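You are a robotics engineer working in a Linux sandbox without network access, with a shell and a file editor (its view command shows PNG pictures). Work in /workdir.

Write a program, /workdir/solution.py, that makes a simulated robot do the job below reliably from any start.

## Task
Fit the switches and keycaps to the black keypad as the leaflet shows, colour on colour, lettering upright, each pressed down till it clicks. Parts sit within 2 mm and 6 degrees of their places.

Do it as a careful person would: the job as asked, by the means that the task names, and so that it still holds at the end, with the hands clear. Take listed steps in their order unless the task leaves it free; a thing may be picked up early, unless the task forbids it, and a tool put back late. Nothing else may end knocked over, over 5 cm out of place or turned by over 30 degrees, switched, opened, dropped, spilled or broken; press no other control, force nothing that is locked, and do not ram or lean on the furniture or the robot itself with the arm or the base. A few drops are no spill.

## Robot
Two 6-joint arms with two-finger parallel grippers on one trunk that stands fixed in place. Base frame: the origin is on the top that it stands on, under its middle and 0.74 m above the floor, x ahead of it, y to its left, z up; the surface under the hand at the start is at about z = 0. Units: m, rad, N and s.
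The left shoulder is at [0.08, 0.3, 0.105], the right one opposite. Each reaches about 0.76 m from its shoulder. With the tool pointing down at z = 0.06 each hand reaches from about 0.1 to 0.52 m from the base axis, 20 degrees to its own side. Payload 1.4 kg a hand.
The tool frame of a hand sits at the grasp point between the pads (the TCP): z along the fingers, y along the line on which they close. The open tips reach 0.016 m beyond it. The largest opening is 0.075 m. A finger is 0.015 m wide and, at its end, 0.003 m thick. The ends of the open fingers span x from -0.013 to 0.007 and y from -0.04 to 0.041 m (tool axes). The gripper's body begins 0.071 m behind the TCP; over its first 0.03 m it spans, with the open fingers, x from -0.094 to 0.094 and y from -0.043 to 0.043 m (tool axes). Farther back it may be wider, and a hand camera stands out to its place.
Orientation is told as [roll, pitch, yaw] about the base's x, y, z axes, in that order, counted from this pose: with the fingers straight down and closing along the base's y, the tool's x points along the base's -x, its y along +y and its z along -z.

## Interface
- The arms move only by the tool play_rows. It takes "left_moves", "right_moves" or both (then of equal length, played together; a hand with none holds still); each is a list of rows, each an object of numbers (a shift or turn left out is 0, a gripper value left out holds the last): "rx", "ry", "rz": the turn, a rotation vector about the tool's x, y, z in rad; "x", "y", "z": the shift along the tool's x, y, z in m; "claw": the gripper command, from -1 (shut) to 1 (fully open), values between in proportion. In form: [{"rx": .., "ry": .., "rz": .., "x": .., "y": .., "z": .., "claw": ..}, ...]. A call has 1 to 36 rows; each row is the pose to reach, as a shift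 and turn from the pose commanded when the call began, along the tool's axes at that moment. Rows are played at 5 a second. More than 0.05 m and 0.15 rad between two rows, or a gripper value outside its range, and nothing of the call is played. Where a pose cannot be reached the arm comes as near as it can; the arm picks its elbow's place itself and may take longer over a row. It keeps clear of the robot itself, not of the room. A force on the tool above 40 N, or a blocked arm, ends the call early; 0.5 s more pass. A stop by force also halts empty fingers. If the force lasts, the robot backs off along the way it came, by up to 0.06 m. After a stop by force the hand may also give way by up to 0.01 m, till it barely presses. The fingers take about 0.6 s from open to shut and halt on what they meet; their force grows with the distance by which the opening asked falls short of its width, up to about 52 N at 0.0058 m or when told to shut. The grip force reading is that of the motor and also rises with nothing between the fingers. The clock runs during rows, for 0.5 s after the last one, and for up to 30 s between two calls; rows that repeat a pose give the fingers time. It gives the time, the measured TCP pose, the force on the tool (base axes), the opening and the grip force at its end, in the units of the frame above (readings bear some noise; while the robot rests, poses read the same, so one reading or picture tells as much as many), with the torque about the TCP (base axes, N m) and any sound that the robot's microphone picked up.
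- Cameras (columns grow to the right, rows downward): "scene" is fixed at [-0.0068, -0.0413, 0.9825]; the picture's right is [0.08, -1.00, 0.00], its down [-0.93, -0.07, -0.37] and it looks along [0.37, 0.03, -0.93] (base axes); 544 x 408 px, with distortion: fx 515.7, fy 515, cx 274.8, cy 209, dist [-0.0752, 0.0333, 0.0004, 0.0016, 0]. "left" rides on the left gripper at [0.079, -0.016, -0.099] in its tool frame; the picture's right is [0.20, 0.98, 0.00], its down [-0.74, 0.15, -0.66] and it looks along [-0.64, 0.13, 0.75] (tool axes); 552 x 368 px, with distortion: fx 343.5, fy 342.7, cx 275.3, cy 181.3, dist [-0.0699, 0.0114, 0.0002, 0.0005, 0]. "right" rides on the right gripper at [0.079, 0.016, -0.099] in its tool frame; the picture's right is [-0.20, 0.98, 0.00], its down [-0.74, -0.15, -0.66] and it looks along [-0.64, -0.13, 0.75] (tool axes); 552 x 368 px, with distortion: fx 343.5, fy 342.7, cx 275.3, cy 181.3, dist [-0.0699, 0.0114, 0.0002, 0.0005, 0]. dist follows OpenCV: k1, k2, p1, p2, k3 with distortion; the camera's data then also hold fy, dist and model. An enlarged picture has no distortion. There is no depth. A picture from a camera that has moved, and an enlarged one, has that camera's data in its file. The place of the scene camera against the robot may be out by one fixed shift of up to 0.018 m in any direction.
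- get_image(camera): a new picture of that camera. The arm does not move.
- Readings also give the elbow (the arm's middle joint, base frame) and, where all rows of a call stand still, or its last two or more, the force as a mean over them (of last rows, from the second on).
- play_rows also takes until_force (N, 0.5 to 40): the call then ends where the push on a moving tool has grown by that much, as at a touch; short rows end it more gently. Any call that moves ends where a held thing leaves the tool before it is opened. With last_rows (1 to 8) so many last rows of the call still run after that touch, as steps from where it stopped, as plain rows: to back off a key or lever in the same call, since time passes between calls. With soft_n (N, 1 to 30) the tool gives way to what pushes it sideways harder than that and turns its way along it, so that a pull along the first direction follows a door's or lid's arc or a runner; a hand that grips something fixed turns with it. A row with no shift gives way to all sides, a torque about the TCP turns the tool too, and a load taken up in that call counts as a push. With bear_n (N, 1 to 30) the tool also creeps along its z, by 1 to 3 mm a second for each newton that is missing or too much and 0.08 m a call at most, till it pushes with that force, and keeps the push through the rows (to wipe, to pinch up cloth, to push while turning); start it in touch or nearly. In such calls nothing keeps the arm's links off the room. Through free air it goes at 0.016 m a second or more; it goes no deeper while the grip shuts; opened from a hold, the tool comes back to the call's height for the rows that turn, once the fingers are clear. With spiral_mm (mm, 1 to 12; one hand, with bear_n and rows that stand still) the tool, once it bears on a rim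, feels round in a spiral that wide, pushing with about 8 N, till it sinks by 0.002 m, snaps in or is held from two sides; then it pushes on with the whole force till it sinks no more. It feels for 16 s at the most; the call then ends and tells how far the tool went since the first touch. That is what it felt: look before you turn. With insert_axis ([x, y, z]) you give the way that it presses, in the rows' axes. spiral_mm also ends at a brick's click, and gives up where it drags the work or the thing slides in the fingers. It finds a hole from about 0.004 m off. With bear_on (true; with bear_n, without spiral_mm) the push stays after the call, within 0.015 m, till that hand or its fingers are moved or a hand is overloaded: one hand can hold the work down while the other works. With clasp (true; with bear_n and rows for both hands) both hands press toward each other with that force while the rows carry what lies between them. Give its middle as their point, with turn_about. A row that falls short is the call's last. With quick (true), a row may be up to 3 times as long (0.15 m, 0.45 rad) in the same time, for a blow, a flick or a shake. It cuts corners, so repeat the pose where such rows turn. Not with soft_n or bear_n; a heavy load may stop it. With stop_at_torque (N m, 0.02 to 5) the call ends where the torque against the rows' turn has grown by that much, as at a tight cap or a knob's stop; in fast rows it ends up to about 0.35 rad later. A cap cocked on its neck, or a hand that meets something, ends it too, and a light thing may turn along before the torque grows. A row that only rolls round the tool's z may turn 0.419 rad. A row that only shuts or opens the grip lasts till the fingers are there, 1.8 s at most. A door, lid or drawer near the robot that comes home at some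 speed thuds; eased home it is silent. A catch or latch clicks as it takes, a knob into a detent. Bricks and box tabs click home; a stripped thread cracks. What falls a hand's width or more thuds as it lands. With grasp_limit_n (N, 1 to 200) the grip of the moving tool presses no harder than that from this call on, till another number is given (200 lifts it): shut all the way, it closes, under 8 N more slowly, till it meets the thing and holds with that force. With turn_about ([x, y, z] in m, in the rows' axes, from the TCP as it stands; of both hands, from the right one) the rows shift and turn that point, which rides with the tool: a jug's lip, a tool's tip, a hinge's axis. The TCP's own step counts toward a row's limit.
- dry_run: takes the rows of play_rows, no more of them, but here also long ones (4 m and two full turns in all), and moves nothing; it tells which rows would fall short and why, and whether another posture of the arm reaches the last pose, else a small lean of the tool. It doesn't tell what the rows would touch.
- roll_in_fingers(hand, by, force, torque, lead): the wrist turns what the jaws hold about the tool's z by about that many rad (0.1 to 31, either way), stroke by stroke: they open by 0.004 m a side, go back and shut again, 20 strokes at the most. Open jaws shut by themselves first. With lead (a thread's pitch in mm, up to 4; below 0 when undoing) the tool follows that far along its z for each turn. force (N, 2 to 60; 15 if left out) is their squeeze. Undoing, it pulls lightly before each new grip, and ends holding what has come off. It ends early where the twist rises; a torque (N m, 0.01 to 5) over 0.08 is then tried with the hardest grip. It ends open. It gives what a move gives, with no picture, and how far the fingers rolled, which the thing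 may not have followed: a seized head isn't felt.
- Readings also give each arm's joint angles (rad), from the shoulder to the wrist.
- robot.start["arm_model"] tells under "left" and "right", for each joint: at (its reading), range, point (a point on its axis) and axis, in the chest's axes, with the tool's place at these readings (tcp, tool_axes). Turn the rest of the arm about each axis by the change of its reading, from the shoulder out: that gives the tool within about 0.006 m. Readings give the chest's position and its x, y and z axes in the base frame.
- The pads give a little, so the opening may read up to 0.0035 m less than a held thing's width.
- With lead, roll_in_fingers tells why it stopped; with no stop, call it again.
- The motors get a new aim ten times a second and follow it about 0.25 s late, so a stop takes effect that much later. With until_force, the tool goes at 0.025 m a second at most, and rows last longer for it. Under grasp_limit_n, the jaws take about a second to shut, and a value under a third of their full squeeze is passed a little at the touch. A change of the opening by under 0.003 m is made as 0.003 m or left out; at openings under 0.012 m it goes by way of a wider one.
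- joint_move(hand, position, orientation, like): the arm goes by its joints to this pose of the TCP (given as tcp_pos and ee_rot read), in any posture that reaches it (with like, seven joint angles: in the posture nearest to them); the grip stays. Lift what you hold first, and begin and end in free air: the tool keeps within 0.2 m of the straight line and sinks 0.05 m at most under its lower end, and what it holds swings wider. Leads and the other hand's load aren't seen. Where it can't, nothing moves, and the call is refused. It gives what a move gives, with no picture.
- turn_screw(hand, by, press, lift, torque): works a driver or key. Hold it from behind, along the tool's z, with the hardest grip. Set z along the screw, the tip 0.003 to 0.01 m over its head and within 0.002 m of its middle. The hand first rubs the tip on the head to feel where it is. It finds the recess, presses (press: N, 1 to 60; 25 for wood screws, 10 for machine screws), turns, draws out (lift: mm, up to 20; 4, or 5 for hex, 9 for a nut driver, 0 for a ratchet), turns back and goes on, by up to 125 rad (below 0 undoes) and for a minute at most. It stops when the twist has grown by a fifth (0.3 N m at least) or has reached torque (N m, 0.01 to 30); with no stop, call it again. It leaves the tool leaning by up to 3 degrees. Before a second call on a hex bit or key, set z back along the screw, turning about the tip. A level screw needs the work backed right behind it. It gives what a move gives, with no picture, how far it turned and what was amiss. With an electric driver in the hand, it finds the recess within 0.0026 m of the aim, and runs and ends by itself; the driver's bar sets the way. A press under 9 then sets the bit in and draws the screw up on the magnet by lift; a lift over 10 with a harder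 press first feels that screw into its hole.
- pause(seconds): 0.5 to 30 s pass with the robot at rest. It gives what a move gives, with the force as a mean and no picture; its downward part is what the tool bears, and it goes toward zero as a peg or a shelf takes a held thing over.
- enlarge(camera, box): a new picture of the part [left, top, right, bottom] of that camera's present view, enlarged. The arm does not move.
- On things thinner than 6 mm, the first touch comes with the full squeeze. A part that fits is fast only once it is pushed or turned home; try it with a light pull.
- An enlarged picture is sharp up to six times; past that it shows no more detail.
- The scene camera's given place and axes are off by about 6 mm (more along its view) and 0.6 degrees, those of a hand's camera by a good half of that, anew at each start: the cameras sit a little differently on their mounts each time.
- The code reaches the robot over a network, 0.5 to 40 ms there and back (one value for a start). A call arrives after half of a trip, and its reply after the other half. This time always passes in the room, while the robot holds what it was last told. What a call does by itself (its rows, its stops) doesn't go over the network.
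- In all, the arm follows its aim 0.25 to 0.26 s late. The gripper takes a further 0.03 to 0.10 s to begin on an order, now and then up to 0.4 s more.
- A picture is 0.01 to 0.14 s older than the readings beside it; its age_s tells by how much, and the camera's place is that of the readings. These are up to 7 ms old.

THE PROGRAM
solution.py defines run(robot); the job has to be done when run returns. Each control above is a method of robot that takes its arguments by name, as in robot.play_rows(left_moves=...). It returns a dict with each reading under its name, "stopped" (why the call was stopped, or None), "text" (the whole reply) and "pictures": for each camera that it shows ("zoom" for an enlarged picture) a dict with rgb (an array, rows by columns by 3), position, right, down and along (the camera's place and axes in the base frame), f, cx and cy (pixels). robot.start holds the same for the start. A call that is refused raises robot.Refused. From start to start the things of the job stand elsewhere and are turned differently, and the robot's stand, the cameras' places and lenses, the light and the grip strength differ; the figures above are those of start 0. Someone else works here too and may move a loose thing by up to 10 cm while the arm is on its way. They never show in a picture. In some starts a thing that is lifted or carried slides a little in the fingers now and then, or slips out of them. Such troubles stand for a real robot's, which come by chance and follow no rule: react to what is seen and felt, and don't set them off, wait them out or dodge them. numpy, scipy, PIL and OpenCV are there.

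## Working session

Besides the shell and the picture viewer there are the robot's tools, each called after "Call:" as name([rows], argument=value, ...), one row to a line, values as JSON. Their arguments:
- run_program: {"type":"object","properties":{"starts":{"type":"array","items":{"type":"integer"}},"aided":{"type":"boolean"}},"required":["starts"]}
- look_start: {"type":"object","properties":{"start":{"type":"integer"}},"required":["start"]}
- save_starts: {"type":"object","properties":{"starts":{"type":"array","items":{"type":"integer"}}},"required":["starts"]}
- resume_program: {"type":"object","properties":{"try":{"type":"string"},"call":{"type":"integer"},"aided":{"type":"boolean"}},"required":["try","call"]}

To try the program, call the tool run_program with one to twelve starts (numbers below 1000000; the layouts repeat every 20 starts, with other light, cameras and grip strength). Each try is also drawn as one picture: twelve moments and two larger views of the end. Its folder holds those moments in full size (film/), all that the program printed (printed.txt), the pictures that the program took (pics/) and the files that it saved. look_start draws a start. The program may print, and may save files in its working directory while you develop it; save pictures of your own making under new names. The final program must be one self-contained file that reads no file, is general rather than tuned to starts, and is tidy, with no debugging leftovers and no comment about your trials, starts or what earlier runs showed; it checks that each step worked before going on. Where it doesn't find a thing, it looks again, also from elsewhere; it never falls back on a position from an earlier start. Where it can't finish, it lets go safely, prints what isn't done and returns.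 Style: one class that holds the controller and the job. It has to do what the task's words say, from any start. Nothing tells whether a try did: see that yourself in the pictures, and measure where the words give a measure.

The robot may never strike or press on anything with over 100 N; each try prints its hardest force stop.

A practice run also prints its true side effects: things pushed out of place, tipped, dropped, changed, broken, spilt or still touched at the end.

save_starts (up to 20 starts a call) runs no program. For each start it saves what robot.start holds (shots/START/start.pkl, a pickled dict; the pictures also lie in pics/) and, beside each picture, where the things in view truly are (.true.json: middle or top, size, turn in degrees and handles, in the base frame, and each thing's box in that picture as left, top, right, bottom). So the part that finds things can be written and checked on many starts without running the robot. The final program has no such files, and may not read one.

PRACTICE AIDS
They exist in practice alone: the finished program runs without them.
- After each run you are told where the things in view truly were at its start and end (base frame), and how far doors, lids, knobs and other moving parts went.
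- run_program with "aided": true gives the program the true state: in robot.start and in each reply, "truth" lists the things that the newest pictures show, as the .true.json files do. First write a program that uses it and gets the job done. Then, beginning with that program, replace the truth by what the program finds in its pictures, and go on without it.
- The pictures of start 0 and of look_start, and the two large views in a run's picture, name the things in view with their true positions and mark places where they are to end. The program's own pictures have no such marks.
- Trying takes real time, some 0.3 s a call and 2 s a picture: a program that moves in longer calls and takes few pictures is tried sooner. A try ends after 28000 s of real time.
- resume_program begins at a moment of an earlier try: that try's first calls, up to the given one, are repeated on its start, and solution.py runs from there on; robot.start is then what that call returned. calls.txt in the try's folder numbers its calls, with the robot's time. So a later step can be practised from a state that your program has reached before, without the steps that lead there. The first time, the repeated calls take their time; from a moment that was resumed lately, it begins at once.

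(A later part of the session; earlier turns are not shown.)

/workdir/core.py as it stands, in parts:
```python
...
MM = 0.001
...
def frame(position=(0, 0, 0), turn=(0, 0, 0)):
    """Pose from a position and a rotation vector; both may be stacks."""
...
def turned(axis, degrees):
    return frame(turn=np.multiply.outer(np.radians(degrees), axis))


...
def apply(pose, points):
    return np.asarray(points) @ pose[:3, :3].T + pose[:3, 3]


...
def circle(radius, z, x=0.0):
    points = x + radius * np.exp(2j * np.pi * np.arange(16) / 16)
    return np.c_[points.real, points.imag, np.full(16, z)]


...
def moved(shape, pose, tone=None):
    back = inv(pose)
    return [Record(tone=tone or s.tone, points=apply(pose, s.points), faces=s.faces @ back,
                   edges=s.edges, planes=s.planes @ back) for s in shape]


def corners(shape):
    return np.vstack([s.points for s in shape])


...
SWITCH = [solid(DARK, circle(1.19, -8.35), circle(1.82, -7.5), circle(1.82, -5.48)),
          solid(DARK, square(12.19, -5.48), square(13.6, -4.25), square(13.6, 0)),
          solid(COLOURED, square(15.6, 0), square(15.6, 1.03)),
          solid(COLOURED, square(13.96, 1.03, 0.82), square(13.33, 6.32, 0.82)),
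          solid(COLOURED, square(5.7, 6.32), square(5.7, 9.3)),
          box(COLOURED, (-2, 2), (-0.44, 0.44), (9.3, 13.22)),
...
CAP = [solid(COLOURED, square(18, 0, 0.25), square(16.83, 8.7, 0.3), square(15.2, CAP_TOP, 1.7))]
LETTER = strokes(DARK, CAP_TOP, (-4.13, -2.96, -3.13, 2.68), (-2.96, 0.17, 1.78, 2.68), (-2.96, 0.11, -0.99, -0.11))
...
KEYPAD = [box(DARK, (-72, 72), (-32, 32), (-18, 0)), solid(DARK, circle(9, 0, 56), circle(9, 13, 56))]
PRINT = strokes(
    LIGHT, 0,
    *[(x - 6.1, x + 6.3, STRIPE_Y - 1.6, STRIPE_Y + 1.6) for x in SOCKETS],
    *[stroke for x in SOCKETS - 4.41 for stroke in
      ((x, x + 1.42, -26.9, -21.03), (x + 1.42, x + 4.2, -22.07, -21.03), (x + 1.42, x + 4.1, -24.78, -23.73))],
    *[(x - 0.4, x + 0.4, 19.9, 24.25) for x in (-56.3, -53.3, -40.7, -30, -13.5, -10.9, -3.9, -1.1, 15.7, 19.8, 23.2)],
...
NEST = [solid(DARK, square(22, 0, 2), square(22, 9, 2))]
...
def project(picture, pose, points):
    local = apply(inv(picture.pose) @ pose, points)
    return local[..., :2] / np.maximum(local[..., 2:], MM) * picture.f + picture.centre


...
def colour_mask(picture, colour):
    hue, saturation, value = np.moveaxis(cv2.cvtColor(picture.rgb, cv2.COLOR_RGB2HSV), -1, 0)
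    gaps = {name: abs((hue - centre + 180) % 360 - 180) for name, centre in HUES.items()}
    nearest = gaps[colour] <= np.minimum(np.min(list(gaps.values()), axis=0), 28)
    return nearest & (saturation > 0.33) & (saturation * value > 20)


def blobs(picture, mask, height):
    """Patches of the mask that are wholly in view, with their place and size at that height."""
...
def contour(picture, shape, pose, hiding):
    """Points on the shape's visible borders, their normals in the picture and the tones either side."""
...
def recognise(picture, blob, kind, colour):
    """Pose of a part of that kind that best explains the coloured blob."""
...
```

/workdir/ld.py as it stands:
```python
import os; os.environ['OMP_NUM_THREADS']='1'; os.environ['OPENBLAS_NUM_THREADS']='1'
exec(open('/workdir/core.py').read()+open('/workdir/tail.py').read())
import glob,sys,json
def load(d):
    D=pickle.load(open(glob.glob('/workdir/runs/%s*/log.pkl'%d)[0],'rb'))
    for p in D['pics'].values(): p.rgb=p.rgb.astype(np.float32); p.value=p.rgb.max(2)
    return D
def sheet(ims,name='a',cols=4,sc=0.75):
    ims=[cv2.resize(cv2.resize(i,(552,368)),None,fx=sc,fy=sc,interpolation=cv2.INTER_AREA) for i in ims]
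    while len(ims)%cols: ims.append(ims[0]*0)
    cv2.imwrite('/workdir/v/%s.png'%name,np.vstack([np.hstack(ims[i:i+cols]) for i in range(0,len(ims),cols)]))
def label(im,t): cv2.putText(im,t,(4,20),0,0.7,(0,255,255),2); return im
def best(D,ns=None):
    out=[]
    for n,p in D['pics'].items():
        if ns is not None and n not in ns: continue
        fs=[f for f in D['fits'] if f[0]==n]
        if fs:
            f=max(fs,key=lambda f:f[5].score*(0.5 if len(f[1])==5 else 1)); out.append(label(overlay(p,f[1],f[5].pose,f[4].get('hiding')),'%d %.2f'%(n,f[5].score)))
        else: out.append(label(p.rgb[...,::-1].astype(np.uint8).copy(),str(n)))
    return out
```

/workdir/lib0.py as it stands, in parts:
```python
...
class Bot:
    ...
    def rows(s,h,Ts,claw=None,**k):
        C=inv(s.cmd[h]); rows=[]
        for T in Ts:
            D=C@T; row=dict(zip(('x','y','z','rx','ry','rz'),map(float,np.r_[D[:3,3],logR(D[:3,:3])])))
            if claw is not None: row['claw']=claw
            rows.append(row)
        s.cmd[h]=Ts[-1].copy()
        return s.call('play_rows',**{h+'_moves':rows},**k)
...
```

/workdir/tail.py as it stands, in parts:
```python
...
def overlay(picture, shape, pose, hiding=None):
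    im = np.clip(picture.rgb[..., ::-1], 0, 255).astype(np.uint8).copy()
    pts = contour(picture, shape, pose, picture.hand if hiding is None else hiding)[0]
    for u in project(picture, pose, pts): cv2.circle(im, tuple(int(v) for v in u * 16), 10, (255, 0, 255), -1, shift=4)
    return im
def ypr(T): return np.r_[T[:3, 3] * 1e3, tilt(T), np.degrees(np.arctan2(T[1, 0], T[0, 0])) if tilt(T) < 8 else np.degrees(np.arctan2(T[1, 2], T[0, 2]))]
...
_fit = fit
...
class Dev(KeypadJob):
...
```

Call:
resume_program(try="014_start5", call=95)

```text
start 5: the program ran to its end; ended at 224 s after 87 calls; force stops 0; side effects: none; picture: runs/017_start5/film.png
truly, at the start (base frame, m): red key switch middle [0.36, -0.028, 0.013], turned -166.0 degrees; red keycap middle [0.43, -0.096, 0.012], turned -49.0 degrees; yellow key switch middle [0.358, 0.111, 0.014], turned -2.0 degrees; yellow keycap middle [0.443, -0.306, 0.012], turned -73.0 degrees; green key switch middle [0.349, 0.028, 0.013], turned 168.0 degrees; green keycap middle [0.409, -0.143, 0.012], turned 113.0 degrees; blue key switch middle [0.44, 0.064, 0.013], turned 108.0 degrees; blue keycap middle [0.371, -0.318, 0.012], turned 131.0 degrees; orange key switch middle [0.319, -0.021, 0.013], turned -172.0 degrees; orange keycap middle [0.333, -0.467, 0.012], turned 36.0 degrees; keypad case middle [0.345, -0.13, 0.022], turned -90.0 degrees; grey job board middle [0.355, -0.13, 0.008], turned -90.0 degrees; keypad leaflet middle [0.63, -0.127, 0.133], turned -89.0 degrees
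truly, at the end (base frame, m): red key switch middle [0.36, -0.028, 0.013], turned -166.0 degrees; red keycap middle [0.43, -0.096, 0.012], turned -49.0 degrees; yellow key switch middle [0.358, 0.111, 0.014], turned -2.0 degrees; yellow keycap middle [0.443, -0.306, 0.012], turned -73.0 degrees; green key switch middle [0.349, 0.028, 0.013], turned 168.0 degrees; green keycap middle [0.409, -0.143, 0.012], turned 113.0 degrees; blue key switch middle [0.44, 0.064, 0.013], turned 108.0 degrees; blue keycap middle [0.371, -0.318, 0.012], turned 131.0 degrees; orange key switch middle [0.319, -0.021, 0.013], turned -172.0 degrees; orange keycap middle [0.333, -0.467, 0.012], turned 36.0 degrees; keypad case middle [0.345, -0.13, 0.022], turned -90.0 degrees; grey job board middle [0.355, -0.13, 0.008], turned -90.0 degrees; keypad leaflet middle [0.63, -0.127, 0.133], turned -89.0 degrees
real 62.99248766899109 cpu 16.241031983
```

```bash
cd /workdir && python3 - <<'E'
import numpy as np, cv2
R=np.load('runs/017_start5/R.npy')*1e3
try:
    import matplotlib; matplotlib.use('Agg'); import matplotlib.pyplot as plt
    f,a=plt.subplots(2,6,figsize=(18,7))
    for j in range(6):
        a[0,j].plot(R[:,j]-R[:,6+j],'.-'); a[1,j].plot(R[:,12+j]-R[:,6+j],'.-'); a[0,j].grid(); a[1,j].grid()
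    plt.tight_layout(); plt.savefig('v/a.png',dpi=80); print('plot')
except Exception as e: print(e)
np.set_printoptions(precision=1,suppress=True,linewidth=200)
for r in R: print(' '.join('%5.1f'%x for x in r[6:12]),'|',' '.join('%5.1f'%x for x in r[:6]-r[6:12]),'|',' '.join('%5.1f'%x for x in r[12:18]-r[6:12]))
E
```

```text
No module named 'matplotlib'
 24.2 -28.5  40.2 -41.9  37.0  37.2 |   5.8 -21.5   9.8  -8.1  13.0  12.8 |  -0.9   7.1  -9.1   5.4   1.8   1.6
 24.3 -28.6  40.8 -42.0  37.0  39.0 |   2.7 -16.4   4.2  -3.0   8.0   6.0 |  -0.7   6.7  -9.0   5.3   2.0   1.7
 23.2 -28.2  40.5 -41.1  36.6  38.0 |   0.8 -11.8  -0.5   1.1   3.4   2.0 |   0.5   6.0  -8.6   4.5   2.4   2.8
 19.8 -28.5  41.4 -41.2  35.0  37.6 |   1.2  -6.5  -6.4   6.2   0.0  -2.6 |   3.8   6.2  -9.4   4.6   3.9   3.1
 19.8 -28.6  41.5 -41.3  34.9  37.6 |  -1.8  -1.4 -11.5  11.3  -4.9  -7.6 |   3.7   6.0  -9.5   4.7   3.9   3.0
 17.0 -28.0  40.2 -39.3  31.9  31.4 |  -2.0   3.0 -15.2  14.3  -6.9  -6.4 |   5.0   5.9  -9.2   4.0   4.5   3.4
 13.5 -28.8  41.2 -33.2  23.7  24.6 |  -1.5   8.8 -21.2  13.2  -3.7  -4.6 |   5.0   6.7 -10.5   4.2   4.4   3.8
 13.3 -28.5  40.4 -32.6  23.6  24.4 |  -4.3  13.5 -25.4  17.6  -8.6  -9.4 |   5.1   6.2  -9.8   3.7   4.8   3.9
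  9.1 -27.5  39.6 -26.8  16.2  16.6 |  -3.1  17.5 -29.6  16.8  -6.2  -6.6 |   4.7   5.7 -10.1   4.6   3.9   3.3
  7.0 -26.4  32.8 -15.2  15.7  10.0 |  -4.0  21.4 -27.8  10.2 -10.7  -5.0 |   5.3   4.2  -9.3   3.8   4.4   4.1
  3.2 -25.4  32.0 -14.8   6.8   4.5 |  -3.2  25.4 -32.0  14.8  -6.8  -4.5 |   5.3   5.3 -10.2   4.4   4.3   4.5
  2.0 -16.3  22.7  -7.5   6.9   6.2 |  -5.0  21.3 -27.7  12.5 -11.9 -11.2 |   4.5   4.7  -8.5   2.6   4.1   2.7
 -2.0 -14.1  19.2  -3.5   0.1  -1.3 |  -4.0  24.1 -29.2  13.5 -10.1  -8.7 |   4.9   4.0  -8.6   2.9   4.2   3.6
 -6.9 -11.6  17.9  -0.8  -7.4  -9.5 |  -2.1  26.6 -32.9  15.8  -7.6  -5.5 |   4.3   5.6  -9.9   2.8   4.3   3.3
 -9.2   1.5   0.5  12.7 -13.8 -15.3 |  -5.8  23.5 -25.5  12.3 -11.2  -9.7 |   4.5   4.7  -8.9   2.3   3.9   3.1
-11.8   7.4  -4.7  20.0 -19.2 -21.3 |  -6.2  22.6 -25.3  10.0 -10.8  -8.7 |   4.1   4.4  -8.5   1.5   3.8   2.5
-15.6   8.8  -5.8  20.5 -24.7 -22.1 |  -5.4  26.2 -29.2  14.5 -10.3 -12.9 |   4.5   3.6  -8.3   2.1   3.9   3.2
-22.6  16.8 -13.8  26.7 -30.2 -34.3 |  -1.4  23.2 -26.2  13.3  -9.8  -5.7 |   4.4   3.9  -8.0   1.5   3.7   3.2
-23.3  22.4 -20.0  34.7 -36.1 -36.2 |  -3.7  22.6 -25.0  10.3  -8.9  -8.8 |   4.1   4.8 -10.2   2.6   3.7   2.3
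-26.4  23.8 -22.7  38.6 -42.5 -43.3 |  -3.6  26.2 -27.3  11.4  -7.5  -6.7 |   3.8   4.1  -8.3   1.0   3.7   2.6
-26.5  25.7 -23.0  38.1 -41.7 -42.9 |  -0.5  19.3 -22.0   6.9  -3.3  -2.1 |   3.6   4.1  -8.5   1.3   2.8   2.1
-25.7  25.3 -23.3  36.8 -40.8 -42.5 |   1.7  14.7 -16.7   3.2   0.8   2.5 |   2.6   4.8  -8.9   2.9   1.7   1.5
-25.3  23.8 -21.3  35.9 -40.7 -42.7 |   4.3  11.2 -13.7  -0.9   5.7   7.7 |   2.3   6.2 -10.8   3.3   2.0   1.9
-21.4  25.3 -24.2  36.4 -39.2 -36.6 |   3.4   4.7  -5.8  -6.4   9.2   6.6 |  -1.7   4.9  -8.3   3.1   0.2   0.2
-20.4  23.9 -22.6  32.2 -34.1 -30.8 |   5.4   1.1  -2.4  -7.2   9.1   5.8 |  -2.3   6.0  -9.5   4.4  -0.0   0.1
-20.4  24.0 -22.3  32.0 -34.0 -30.9 |   8.4  -4.0   2.3 -12.0  14.0  10.9 |  -2.2   5.8  -9.5   4.5  -0.2   0.2
-11.2  23.0 -11.3  13.9 -20.1 -23.0 |   5.2 -13.0   1.3  -3.9  10.1  13.0 |  -1.9   6.6 -10.0   5.1   0.7   0.6
 -9.4  21.8  -1.2   5.9 -15.5 -15.3 |   6.4 -16.8  -3.8  -0.9  10.5  10.3 |  -2.6   6.5  -9.1   4.8   0.0  -0.1
 -4.1  16.5   0.6   1.2  -5.7  -1.6 |   7.1 -21.5   4.4  -6.2  10.7   6.6 |  -1.2   7.3 -10.2   5.5   0.4   1.3
 -3.9  16.2   1.1   1.1  -5.6  -1.5 |   9.9 -26.2   8.9 -11.1  15.6  11.5 |  -1.2   7.4 -10.4   5.8   0.4   1.4
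  2.4   8.6   5.3  -6.9   3.6   4.5 |   6.6 -23.6   9.7  -8.1  11.4  10.5 |  -1.6   6.7  -8.7   4.7   0.2   1.0
  4.6   3.7   9.5  -8.7   7.3  10.9 |   7.4 -23.7  10.5 -11.3  12.7   9.1 |  -1.4   7.6  -9.2   4.3   0.7   1.3
 10.1  -5.8  17.9 -17.6  15.3  18.8 |   4.9 -19.2   7.1  -7.4   9.7   6.2 |  -1.2   7.4 -10.2   5.6   1.1   1.4
 10.3  -6.1  18.3 -17.8  15.4  19.0 |   7.7 -23.9  11.7 -12.2  14.6  11.0 |  -1.2   7.3 -10.0   5.4   1.0   1.2
 14.9 -15.5  30.8 -28.6  23.4  27.3 |   6.1 -19.5   4.2  -6.4  11.6   7.7 |  -1.0   7.9 -10.6   5.3   1.5   1.7
 17.5 -15.2  29.6 -28.2  23.9  29.7 |   6.5 -24.8  10.4 -11.8  16.1  10.3 |  -1.6   7.8 -10.0   6.0   0.9   1.1
 21.9 -23.4  33.0 -33.0  32.4  36.9 |   5.1 -21.6  12.0 -12.0  12.6   8.1 |  -1.7   7.2  -8.8   5.4   1.0   1.0
 23.6 -24.5  36.2 -37.2  36.4  41.3 |   6.4 -25.5  13.8 -12.8  13.6   8.7 |  -0.5   7.2  -9.3   5.3   1.6   2.4
```

```bash
cd /workdir && head -28 runs/015_start5/printed.txt; head -28 runs/015_start7/printed.txt
```

```text
ramp     q [ 55.4 -36.5  40.7 -41.7  43.8  42.7] lead [  4.6 -23.5  19.3 -18.3  16.2  17.3]
pause    q [ 55.4 -36.7  42.9 -44.5  47.5  48.6] lead [  4.6 -23.3  17.1 -15.5  12.5  11.4]
pause    q [ 55.4 -36.7  42.9 -44.5  47.5  48.6] lead [  4.6 -23.3  17.1 -15.5  12.5  11.4]
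pause    q [ 55.8 -37.3  43.7 -44.7  47.5  46.9] lead [  4.2 -22.7  16.3 -15.3  12.5  13.1]
pause    q [ 56.  -37.5  44.  -44.8  47.5  47.1] lead [  4.  -22.5  16.  -15.2  12.5  12.9]
pause    q [ 56.1 -38.3  45.4 -45.4  47.5  47.3] lead [  3.9 -21.7  14.6 -14.6  12.5  12.7]
step     q [ 55.7 -38.7  48.  -49.6  46.8  48.9] lead [  5.8 -22.8  13.5 -11.9  14.7  12.6]
step     q [ 58.1 -42.   51.7 -54.1  51.1  54.1] lead [  4.9 -21.   11.3  -8.9  11.9   8.9]
step     q [ 60.4 -41.4  51.  -53.2  53.3  56.3] lead [  4.1 -23.1  13.5 -11.3  11.2   8.2]
step     q [ 61.  -42.2  52.8 -54.9  54.2  58.8] lead [  5.  -23.8  13.2 -11.1  11.8   7.2]
step     q [ 61.2 -42.5  53.2 -55.   54.2  59. ] lead [  6.3 -25.   14.3 -12.5  13.3   8.5]
step     q [ 61.2 -42.5  53.5 -55.3  54.2  59. ] lead [  7.8 -26.5  15.5 -13.7  14.8  10. ]
step     q [ 63.7 -51.2  62.3 -66.2  57.3  57.4] lead [  6.8 -19.3   8.2  -4.3  13.2  13.1]
pause    q [ 66.9 -52.6  63.1 -66.8  60.5  64.4] lead [  3.6 -17.9   7.4  -3.7  10.    6.1]
ramp     q [-54.7  34.5 -27.2  32.3 -39.3 -42. ] lead [ -5.3  25.5 -32.8  27.7 -20.7 -18. ]
pause    q [-57.9  42.1 -38.7  50.1 -54.1 -53.2] lead [ -2.1  17.9 -21.3   9.9  -5.9  -6.8]
pause    q [-57.8  42.7 -39.4  50.3 -54.1 -53.1] lead [ -2.2  17.3 -20.6   9.7  -5.9  -6.9]
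pause    q [-58.   43.  -40.2  50.8 -54.1 -53.3] lead [ -2.   17.  -19.8   9.2  -5.9  -6.7]
pause    q [-58.1  43.3 -40.6  50.9 -54.1 -53.5] lead [ -1.9  16.7 -19.4   9.1  -5.9  -6.5]
pause    q [-58.4  43.1 -40.6  48.8 -53.8 -51.6] lead [ -1.6  16.9 -19.4  11.2  -6.2  -8.4]
step     q [-58.4  43.1 -41.   49.2 -53.8 -51.6] lead [ -3.1  18.4 -20.5  12.3  -7.7  -9.9]
step     q [-58.5  43.4 -41.4  49.3 -53.8 -51.8] lead [ -4.5  19.6 -21.6  13.7  -9.2 -11.2]
step     q [-58.5  43.9 -42.2  49.5 -53.8 -51.7] lead [ -6.   20.6 -22.3  15.  -10.7 -12.8]
step     q [-58.5  43.9 -42.5  49.9 -53.8 -51.7] lead [ -7.5  22.1 -23.5  16.1 -12.2 -14.3]
step     q [-58.6  44.2 -42.6  49.7 -53.8 -51.9] lead [ -8.9  23.3 -24.9  17.8 -13.7 -15.6]
step     q [-66.4  50.4 -45.8  56.9 -60.4 -62.2] lead [ -2.6  18.6 -23.2  12.1  -8.6  -6.8]
step     q [-66.8  49.9 -46.5  58.6 -63.1 -63.9] lead [ -3.7  20.6 -24.   11.9  -7.4  -6.6]
pause    q [-67.1  51.1 -48.4  59.5 -63.1 -64.2] lead [ -3.4  19.4 -22.1  11.   -7.4  -6.3]
ramp     q [ 54.7 -38.7  44.8 -41.7  47.5  44. ] lead [  5.3 -21.3  15.2 -18.3  12.5  16. ]
pause    q [ 55.5 -39.9  48.4 -46.8  51.7  47.6] lead [  4.5 -20.1  11.6 -13.2   8.3  12.4]
pause    q [ 56.2 -39.1  47.7 -45.6  53.2  48.2] lead [  3.8 -20.9  12.3 -14.4   6.8  11.8]
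pause    q [ 56.4 -39.4  48.1 -45.6  53.2  48.4] lead [  3.6 -20.6  11.9 -14.4   6.8  11.6]
pause    q [ 56.4 -39.4  48.1 -45.6  53.2  48.4] lead [  3.6 -20.6  11.9 -14.4   6.8  11.6]
pause    q [ 57.  -40.2  49.1 -45.8  53.2  49. ] lead [  3.  -19.8  10.9 -14.2   6.8  11. ]
step     q [ 56.6 -42.5  51.3 -49.8  53.2  50.6] lead [  4.9 -19.   10.2 -11.7   8.3  10.9]
step     q [ 56.6 -42.   50.6 -49.7  53.2  50.6] lead [  6.4 -21.   12.4 -13.3   9.8  12.4]
step     q [ 57.3 -42.5  50.9 -50.1  53.9  52.3] lead [  7.2 -22.   13.6 -14.4  10.6  12.2]
step     q [ 57.5 -42.8  51.3 -50.2  53.9  52.5] lead [  8.5 -23.2  14.7 -15.8  12.1  13.5]
step     q [ 61.2 -42.9  51.4 -50.1  54.1  56.2] lead [  6.3 -24.6  16.1 -17.4  13.4  11.3]
step     q [ 62.1 -44.5  52.8 -53.2  54.9  61.1] lead [  6.9 -24.5  16.2 -15.8  14.1   7.9]
step     q [ 64.4 -44.5  52.7 -53.2  59.1  60.2] lead [  6.1 -26.   17.8 -17.3  11.4  10.3]
pause    q [ 65.6 -46.   55.5 -59.4  62.7  63.2] lead [  4.9 -24.5  15.  -11.1   7.8   7.3]
ramp     q [-56.7  42.4 -41.7  40.1 -44.1 -42.4] lead [ -3.3  17.6 -18.3  19.9 -15.9 -17.6]
pause    q [-57.   42.7 -41.4  47.4 -52.  -50.2] lead [ -3.   17.3 -18.6  12.6  -8.   -9.8]
pause    q [-56.9  43.2 -42.5  48.  -52.  -50.2] lead [ -3.1  16.8 -17.5  12.   -8.   -9.8]
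pause    q [-57.1  43.5 -42.9  48.1 -52.  -50.3] lead [ -2.9  16.5 -17.1  11.9  -8.   -9.7]
pause    q [-57.   44.1 -44.   48.7 -52.  -50.3] lead [ -3.   15.9 -16.   11.3  -8.   -9.7]
pause    q [-58.2  42.9 -44.   48.7 -53.6 -51.5] lead [ -1.8  17.1 -16.   11.3  -6.4  -8.5]
step     q [-57.9  43.1 -44.3  48.8 -53.6 -51.3] lead [ -3.6  18.4 -17.2  12.7  -7.9 -10.2]
step     q [-57.8  50.6 -55.1  55.7 -53.8 -51.2] lead [ -5.2  12.4  -7.9   7.3  -9.2 -11.8]
step     q [-58.2  49.9 -54.4  56.3 -53.  -51.5] lead [ -6.3  14.6 -10.1   8.2 -11.5 -13. ]
step     q [-57.7  50.  -54.5  56.4 -52.9 -53.1] lead [ -8.3  16.  -11.5   9.6 -13.1 -12.9]
step     q [-62.5  50.  -54.5  56.2 -61.5 -53.4] lead [ -5.   17.5 -13.   11.3  -6.  -14.1]
step     q [-62.3  51.1 -55.5  59.1 -61.  -56.3] lead [ -6.7  17.9 -13.5   9.9  -8.  -12.7]
step     q [-62.5  51.4 -56.   59.3 -61.  -56.4] lead [ -8.   19.1 -14.5  11.2  -9.5 -14.1]
pause    q [-62.4  52.  -56.7  59.4 -61.  -56.4] lead [ -8.1  18.5 -13.8  11.1  -9.5 -14.1]
```

```bash
cd /workdir && export OMP_NUM_THREADS=1 OPENBLAS_NUM_THREADS=1 && cat > c4.py <<'E'
exec(open('ld.py').read())
D=load('014'); job=Dev.__new__(Dev); vars(job).update(D['state'])
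ims=[]
for n in (77,):
    p=D['pics'][n]
    K=job.keypad; r=_fit(p,PRINT,K,search=0.006,firmness=300); print(n,'keypad',ypr(K),'seen',ypr(r.pose),r.score); 
    b=max(blobs(p,colour_mask(p,'green'),0.012),key=lambda b:b.area/(1+norm(b.pixel-(276,184))/50)**2); c=recognise(p,b,'cap','green'); print(apply(inv(r.pose),c.pose[:3,3])*1e3, 'dist',norm(c.pose[:3,3]-p.pose[:3,3]))
    im=overlay(p,PRINT,r.pose); ims.append(im)
    big=cv2.resize(np.clip(p.rgb[...,::-1],0,255).astype(np.uint8),None,fx=6,fy=6,interpolation=cv2.INTER_NEAREST)
    pts=contour(p,CAP,c.pose,[])[0]
    for u in project(p,c.pose,pts): cv2.circle(big,tuple(int((v+.5)*6) for v in u),2,(255,0,255),-1)
    cv2.imwrite('v/a.png',big[125*6:275*6,200*6:380*6])
for n,shape,pose,colour,k,r in D['fits']:
    if len(shape)==1 and not colour and r.score>0.5: print('nest',n,D['pics'][n].side,ypr(r.pose),r.score)
E
python3 c4.py
```

```text
77 keypad [ 346.   -138.16   23.83    0.    -91.87] seen [ 345.09 -137.95   23.82    0.15  -91.76] 0.9467455621301775
[ 14.53  67.   -22.93] dist 0.3916449151672256
nest 56 left [387.83 114.96  -3.05   0.16 -91.79] 0.8791208791208791
nest 57 left [386.42  62.91  -3.59   0.22 -91.76] 1.0
nest 67 left [320.96  36.01  -0.21   0.21 -92.25] 1.0
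nest 68 left [323.54  87.91  -0.07   0.22 -92.25] 0.8779342723004695
nest 69 left [381.86   7.04  -1.52   0.09 -92.05] 0.8351648351648352
```

View /workdir/v/a.png

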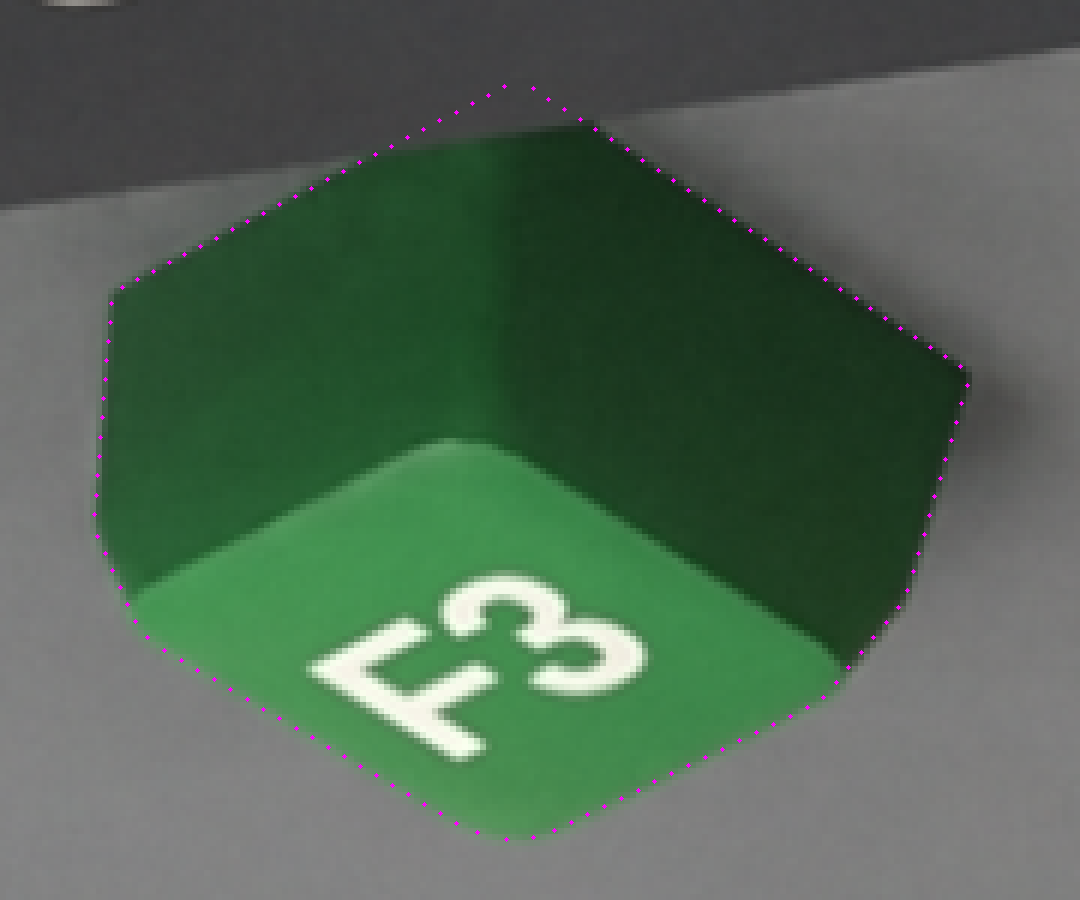

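```bash
cd /workdir && export OMP_NUM_THREADS=1 OPENBLAS_NUM_THREADS=1 && cat > c5.py <<'E'
exec(open('ld.py').read())
D=load('015_start5'); ims=[]; rows=[]
for n,p in D['pics'].items():
    fs=[f for f in D['fits'] if f[0]==n and len(f[1])>10]
    if not fs: continue
    r=max(fs,key=lambda f:f[5].score)[5]
    if r.score<0.8: continue
    eye=apply(inv(r.pose),p.pose[:3,3]); rows.append((np.degrees(np.arctan2(eye[2],abs(eye[1]))),n,r.pose,p,eye))
for el,n,K,p,eye in sorted(rows,key=lambda r:r[0])[:6]:
    im=np.clip(p.rgb[...,::-1]*1.5,0,255).astype(np.uint8).copy(); s=np.sign(eye[1])
    for z,c in((0,(255,0,255)),(-18,(0,255,0)),(-23,(0,255,255))):
        for u in project(p,K,np.array([(x,32*s,z) for x in range(-72,73,4)])*MM): cv2.circle(im,tuple(int(v*16) for v in u),12,c,-1,shift=4)
    ims.append(label(im,'%d %.0f'%(n,el)))
sheet(ims,cols=3,sc=1)
p=load('014')['pics'][77]; print(p.pose[:3,3])
E
python3 c5.py
```

```text
[0.15 0.02 0.23]
```

View /workdir/v/a.png

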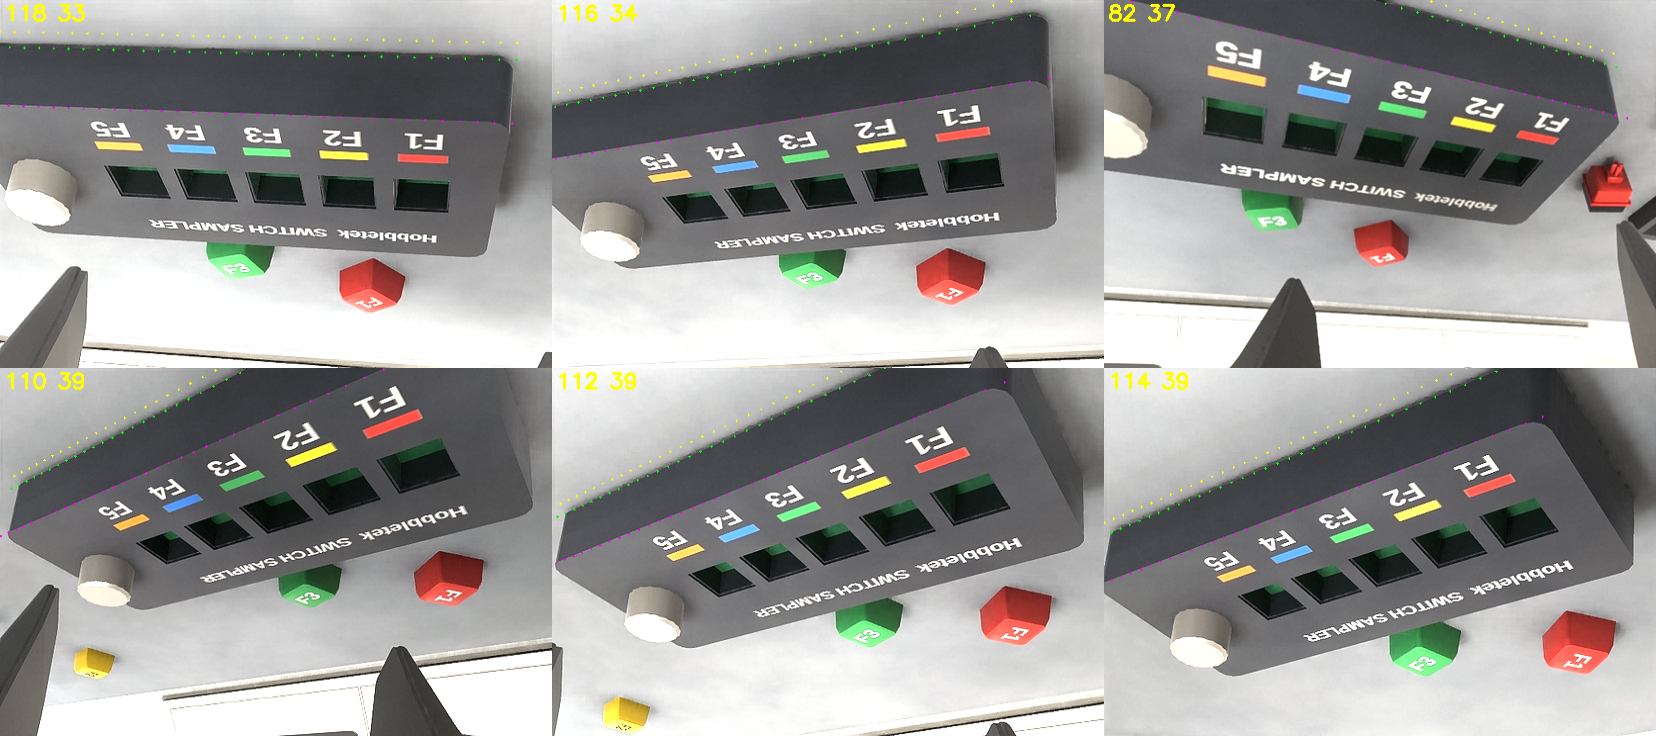

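```bash
cd /workdir && export OMP_NUM_THREADS=1 OPENBLAS_NUM_THREADS=1 && cat > c6.py <<'E'
exec(open('ld.py').read())
for d,items in(('015_start5',(('cap','red',(-34,85,-18),turned(Z,41)),('cap','green',(13,64,-18),turned(Z,203)))),):
  D=load(d)
  for kind,colour,pos,R in items:
    obs=[]
    for n,p in D['pics'].items():
        fs=[f for f in D['fits'] if f[0]==n and len(f[1])>10]
        if not fs: continue
        r=max(fs,key=lambda f:f[5].score)[5]
        if r.score<0.85: continue
        T=r.pose@frame(np.array(pos)*MM)@R
        u=project(p,T,np.zeros(3))
        if not((u>40)&(u<(512,328))).all(): continue
        f=_fit(p,CAP+LETTER,T,colour,search=0.003,hiding=p.hand+moved(KEYPAD,r.pose),firmness=100)
        if f.score>0.7:
            eye=apply(inv(r.pose),p.pose[:3,3]); c=apply(inv(r.pose)@f.pose,6*MM*Z); obs.append((eye,c,p.f/norm(c-eye)*MM,f.score))
    A=0;b=0
    for e,c,s,_ in obs:
        v=(c-e)/norm(c-e); P=np.eye(3)-np.outer(v,v); A=A+P; b=b+P@e
    x=np.linalg.solve(A,b); print(colour,len(obs),x*1e3)
    for e,c,s,sc in obs: v=(c-e)/norm(c-e); print('  dist %.0f px/mm %.1f ratio %.4f lateral %.2f score %.2f'%(norm(x-e)*1e3,s,norm(c-e)/norm(x-e),norm(np.cross(x-e,v))*1e3,sc))
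E
python3 c6.py
```

```text
red 16 [-33.89  85.44 -14.3 ]
  dist 355 px/mm 1.4 ratio 1.0127 lateral 0.26 score 1.00
  dist 256 px/mm 2.5 ratio 1.0112 lateral 0.05 score 0.94
  dist 280 px/mm 2.6 ratio 1.0043 lateral 0.14 score 0.89
  dist 232 px/mm 2.7 ratio 1.0052 lateral 0.23 score 0.98
  dist 225 px/mm 2.9 ratio 0.9975 lateral 0.19 score 0.95
  dist 257 px/mm 2.2 ratio 1.0125 lateral 0.05 score 1.00
  dist 351 px/mm 2.7 ratio 1.0090 lateral 0.11 score 0.93
  dist 227 px/mm 2.6 ratio 1.0052 lateral 0.05 score 0.97
  dist 242 px/mm 2.4 ratio 1.0090 lateral 0.08 score 0.94
  dist 290 px/mm 2.6 ratio 1.0077 lateral 0.03 score 0.95
  dist 358 px/mm 2.8 ratio 1.0075 lateral 0.01 score 0.95
  dist 306 px/mm 2.6 ratio 1.0100 lateral 0.02 score 0.94
  dist 314 px/mm 2.6 ratio 1.0103 lateral 0.04 score 0.94
  dist 293 px/mm 2.8 ratio 1.0045 lateral 0.10 score 0.95
  dist 247 px/mm 2.6 ratio 1.0057 lateral 0.02 score 0.95
  dist 286 px/mm 2.7 ratio 1.0054 lateral 0.01 score 0.95
green 36 [ 13.17  64.24 -14.3 ]
  dist 356 px/mm 2.9 ratio 1.0108 lateral 0.07 score 0.95
  dist 247 px/mm 2.5 ratio 1.0147 lateral 0.10 score 0.92
  dist 343 px/mm 2.9 ratio 1.0083 lateral 0.10 score 0.99
  dist 250 px/mm 2.9 ratio 1.0101 lateral 0.12 score 1.00
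  dist 207 px/mm 3.0 ratio 1.0056 lateral 0.06 score 1.00
  dist 259 px/mm 3.1 ratio 1.0069 lateral 0.16 score 1.00
  dist 222 px/mm 3.0 ratio 0.9989 lateral 0.05 score 0.90
  dist 256 px/mm 3.1 ratio 0.9995 lateral 0.34 score 0.91
  dist 211 px/mm 3.0 ratio 0.9983 lateral 0.14 score 0.87
  dist 231 px/mm 2.7 ratio 1.0107 lateral 0.06 score 0.92
  dist 284 px/mm 2.8 ratio 1.0092 lateral 0.01 score 0.94
  dist 299 px/mm 2.9 ratio 1.0080 lateral 0.09 score 0.94
  dist 290 px/mm 2.7 ratio 1.0141 lateral 0.06 score 0.92
  dist 308 px/mm 2.8 ratio 1.0127 lateral 0.08 score 0.94
  dist 231 px/mm 2.5 ratio 1.0106 lateral 0.09 score 0.79
  dist 313 px/mm 3.0 ratio 1.0054 lateral 0.02 score 0.97
  dist 413 px/mm 3.3 ratio 0.9928 lateral 0.10 score 0.82
  dist 253 px/mm 3.0 ratio 0.9935 lateral 0.08 score 0.84
  dist 230 px/mm 3.0 ratio 0.9955 lateral 0.05 score 0.97
  dist 237 px/mm 2.8 ratio 1.0039 lateral 0.01 score 0.96
  dist 228 px/mm 2.5 ratio 1.0042 lateral 0.08 score 0.97
  dist 234 px/mm 2.5 ratio 1.0093 lateral 0.08 score 0.96
  dist 241 px/mm 2.4 ratio 1.0116 lateral 0.08 score 0.91
  dist 290 px/mm 2.6 ratio 1.0131 lateral 0.05 score 0.92
  dist 360 px/mm 2.8 ratio 1.0120 lateral 0.06 score 0.93
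  dist 299 px/mm 2.6 ratio 1.0125 lateral 0.02 score 0.91
  dist 302 px/mm 2.7 ratio 1.0121 lateral 0.04 score 0.90
  dist 295 px/mm 2.7 ratio 1.0067 lateral 0.09 score 0.95
  dist 249 px/mm 2.6 ratio 1.0089 lateral 0.01 score 0.94
  dist 283 px/mm 2.7 ratio 1.0081 lateral 0.04 score 0.95
  dist 267 px/mm 2.8 ratio 1.0044 lateral 0.09 score 0.95
  dist 238 px/mm 2.8 ratio 1.0026 lateral 0.09 score 0.95
  dist 232 px/mm 2.8 ratio 1.0020 lateral 0.14 score 0.91
  dist 224 px/mm 3.0 ratio 1.0032 lateral 0.12 score 0.85
  dist 361 px/mm 2.9 ratio 1.0052 lateral 0.13 score 0.94
  dist 249 px/mm 3.2 ratio 0.9986 lateral 0.38 score 1.00
```

```bash
cd /workdir && export OMP_NUM_THREADS=1 OPENBLAS_NUM_THREADS=1 && cat > c7.py <<'E'
exec(open('ld.py').read())
D=load('015_start5'); job=Dev.__new__(Dev); vars(job).update(D['state'])
S=load('014')['state']
items=[(SWITCH,c,frame(np.array(pos)*MM)@turned(Z,yaw+90)@turned(Y,102)) for c,pos,yaw in(('red',(-102,16,-12.5),-166),('orange',(-109,-25,-12.5),-172),('green',(-158,5,-12.5),168))]
items+=[(NEST,None,frame(np.r_[apply(inv(S['keypad']),n[:3,3])[:2],-0.02])) for n in S['nests']]
for shape,colour,T0 in items:
    obs=[]
    for n,p in D['pics'].items():
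        fs=[f for f in D['fits'] if f[0]==n and len(f[1])>10]
        if not fs: continue
        r=max(fs,key=lambda f:f[5].score)[5]
        if r.score<0.85: continue
        T=r.pose@T0
        u=project(p,T,np.zeros(3))
        if not((u>40)&(u<(512,328))).all(): continue
        f=_fit(p,shape,T,colour,search=0.006,hiding=p.hand+moved(KEYPAD,r.pose),firmness=100)
        if f.score>0.7:
            eye=apply(inv(r.pose),p.pose[:3,3]); c=apply(inv(r.pose)@f.pose,2*MM*Z); obs.append((eye,c,p.f/norm(c-eye)*MM,f.score))
    if len(obs)<3: continue
    A=0;b=0
    for e,c,s,_ in obs:
        v=(c-e)/norm(c-e); P=np.eye(3)-np.outer(v,v); A=A+P; b=b+P@e
    x=np.linalg.solve(A,b); print(colour,len(obs),x*1e3,'ratio',np.array([norm(c-e)/norm(x-e) for e,c,s,_ in obs])*100-100,'lat',np.max([norm(np.cross(x-e,(c-e)/norm(c-e))) for e,c,s,_ in obs])*1e3)
T=turned(Y,102); print(apply(T,corners(SWITCH))[:,2].min(),apply(T,2*MM*Z))
E
python3 c7.py
```

```text
red 6 [-102.31   16.24  -12.73] ratio [ 1.05  0.27  0.53  0.44  0.31 -0.45] lat 0.2891698491270644
orange 4 [-108.51  -24.89  -12.81] ratio [ 0.27 -0.28 -0.02  0.07] lat 0.13403191191353575
-0.007843700327265977 [ 0.  0. -0.]
```

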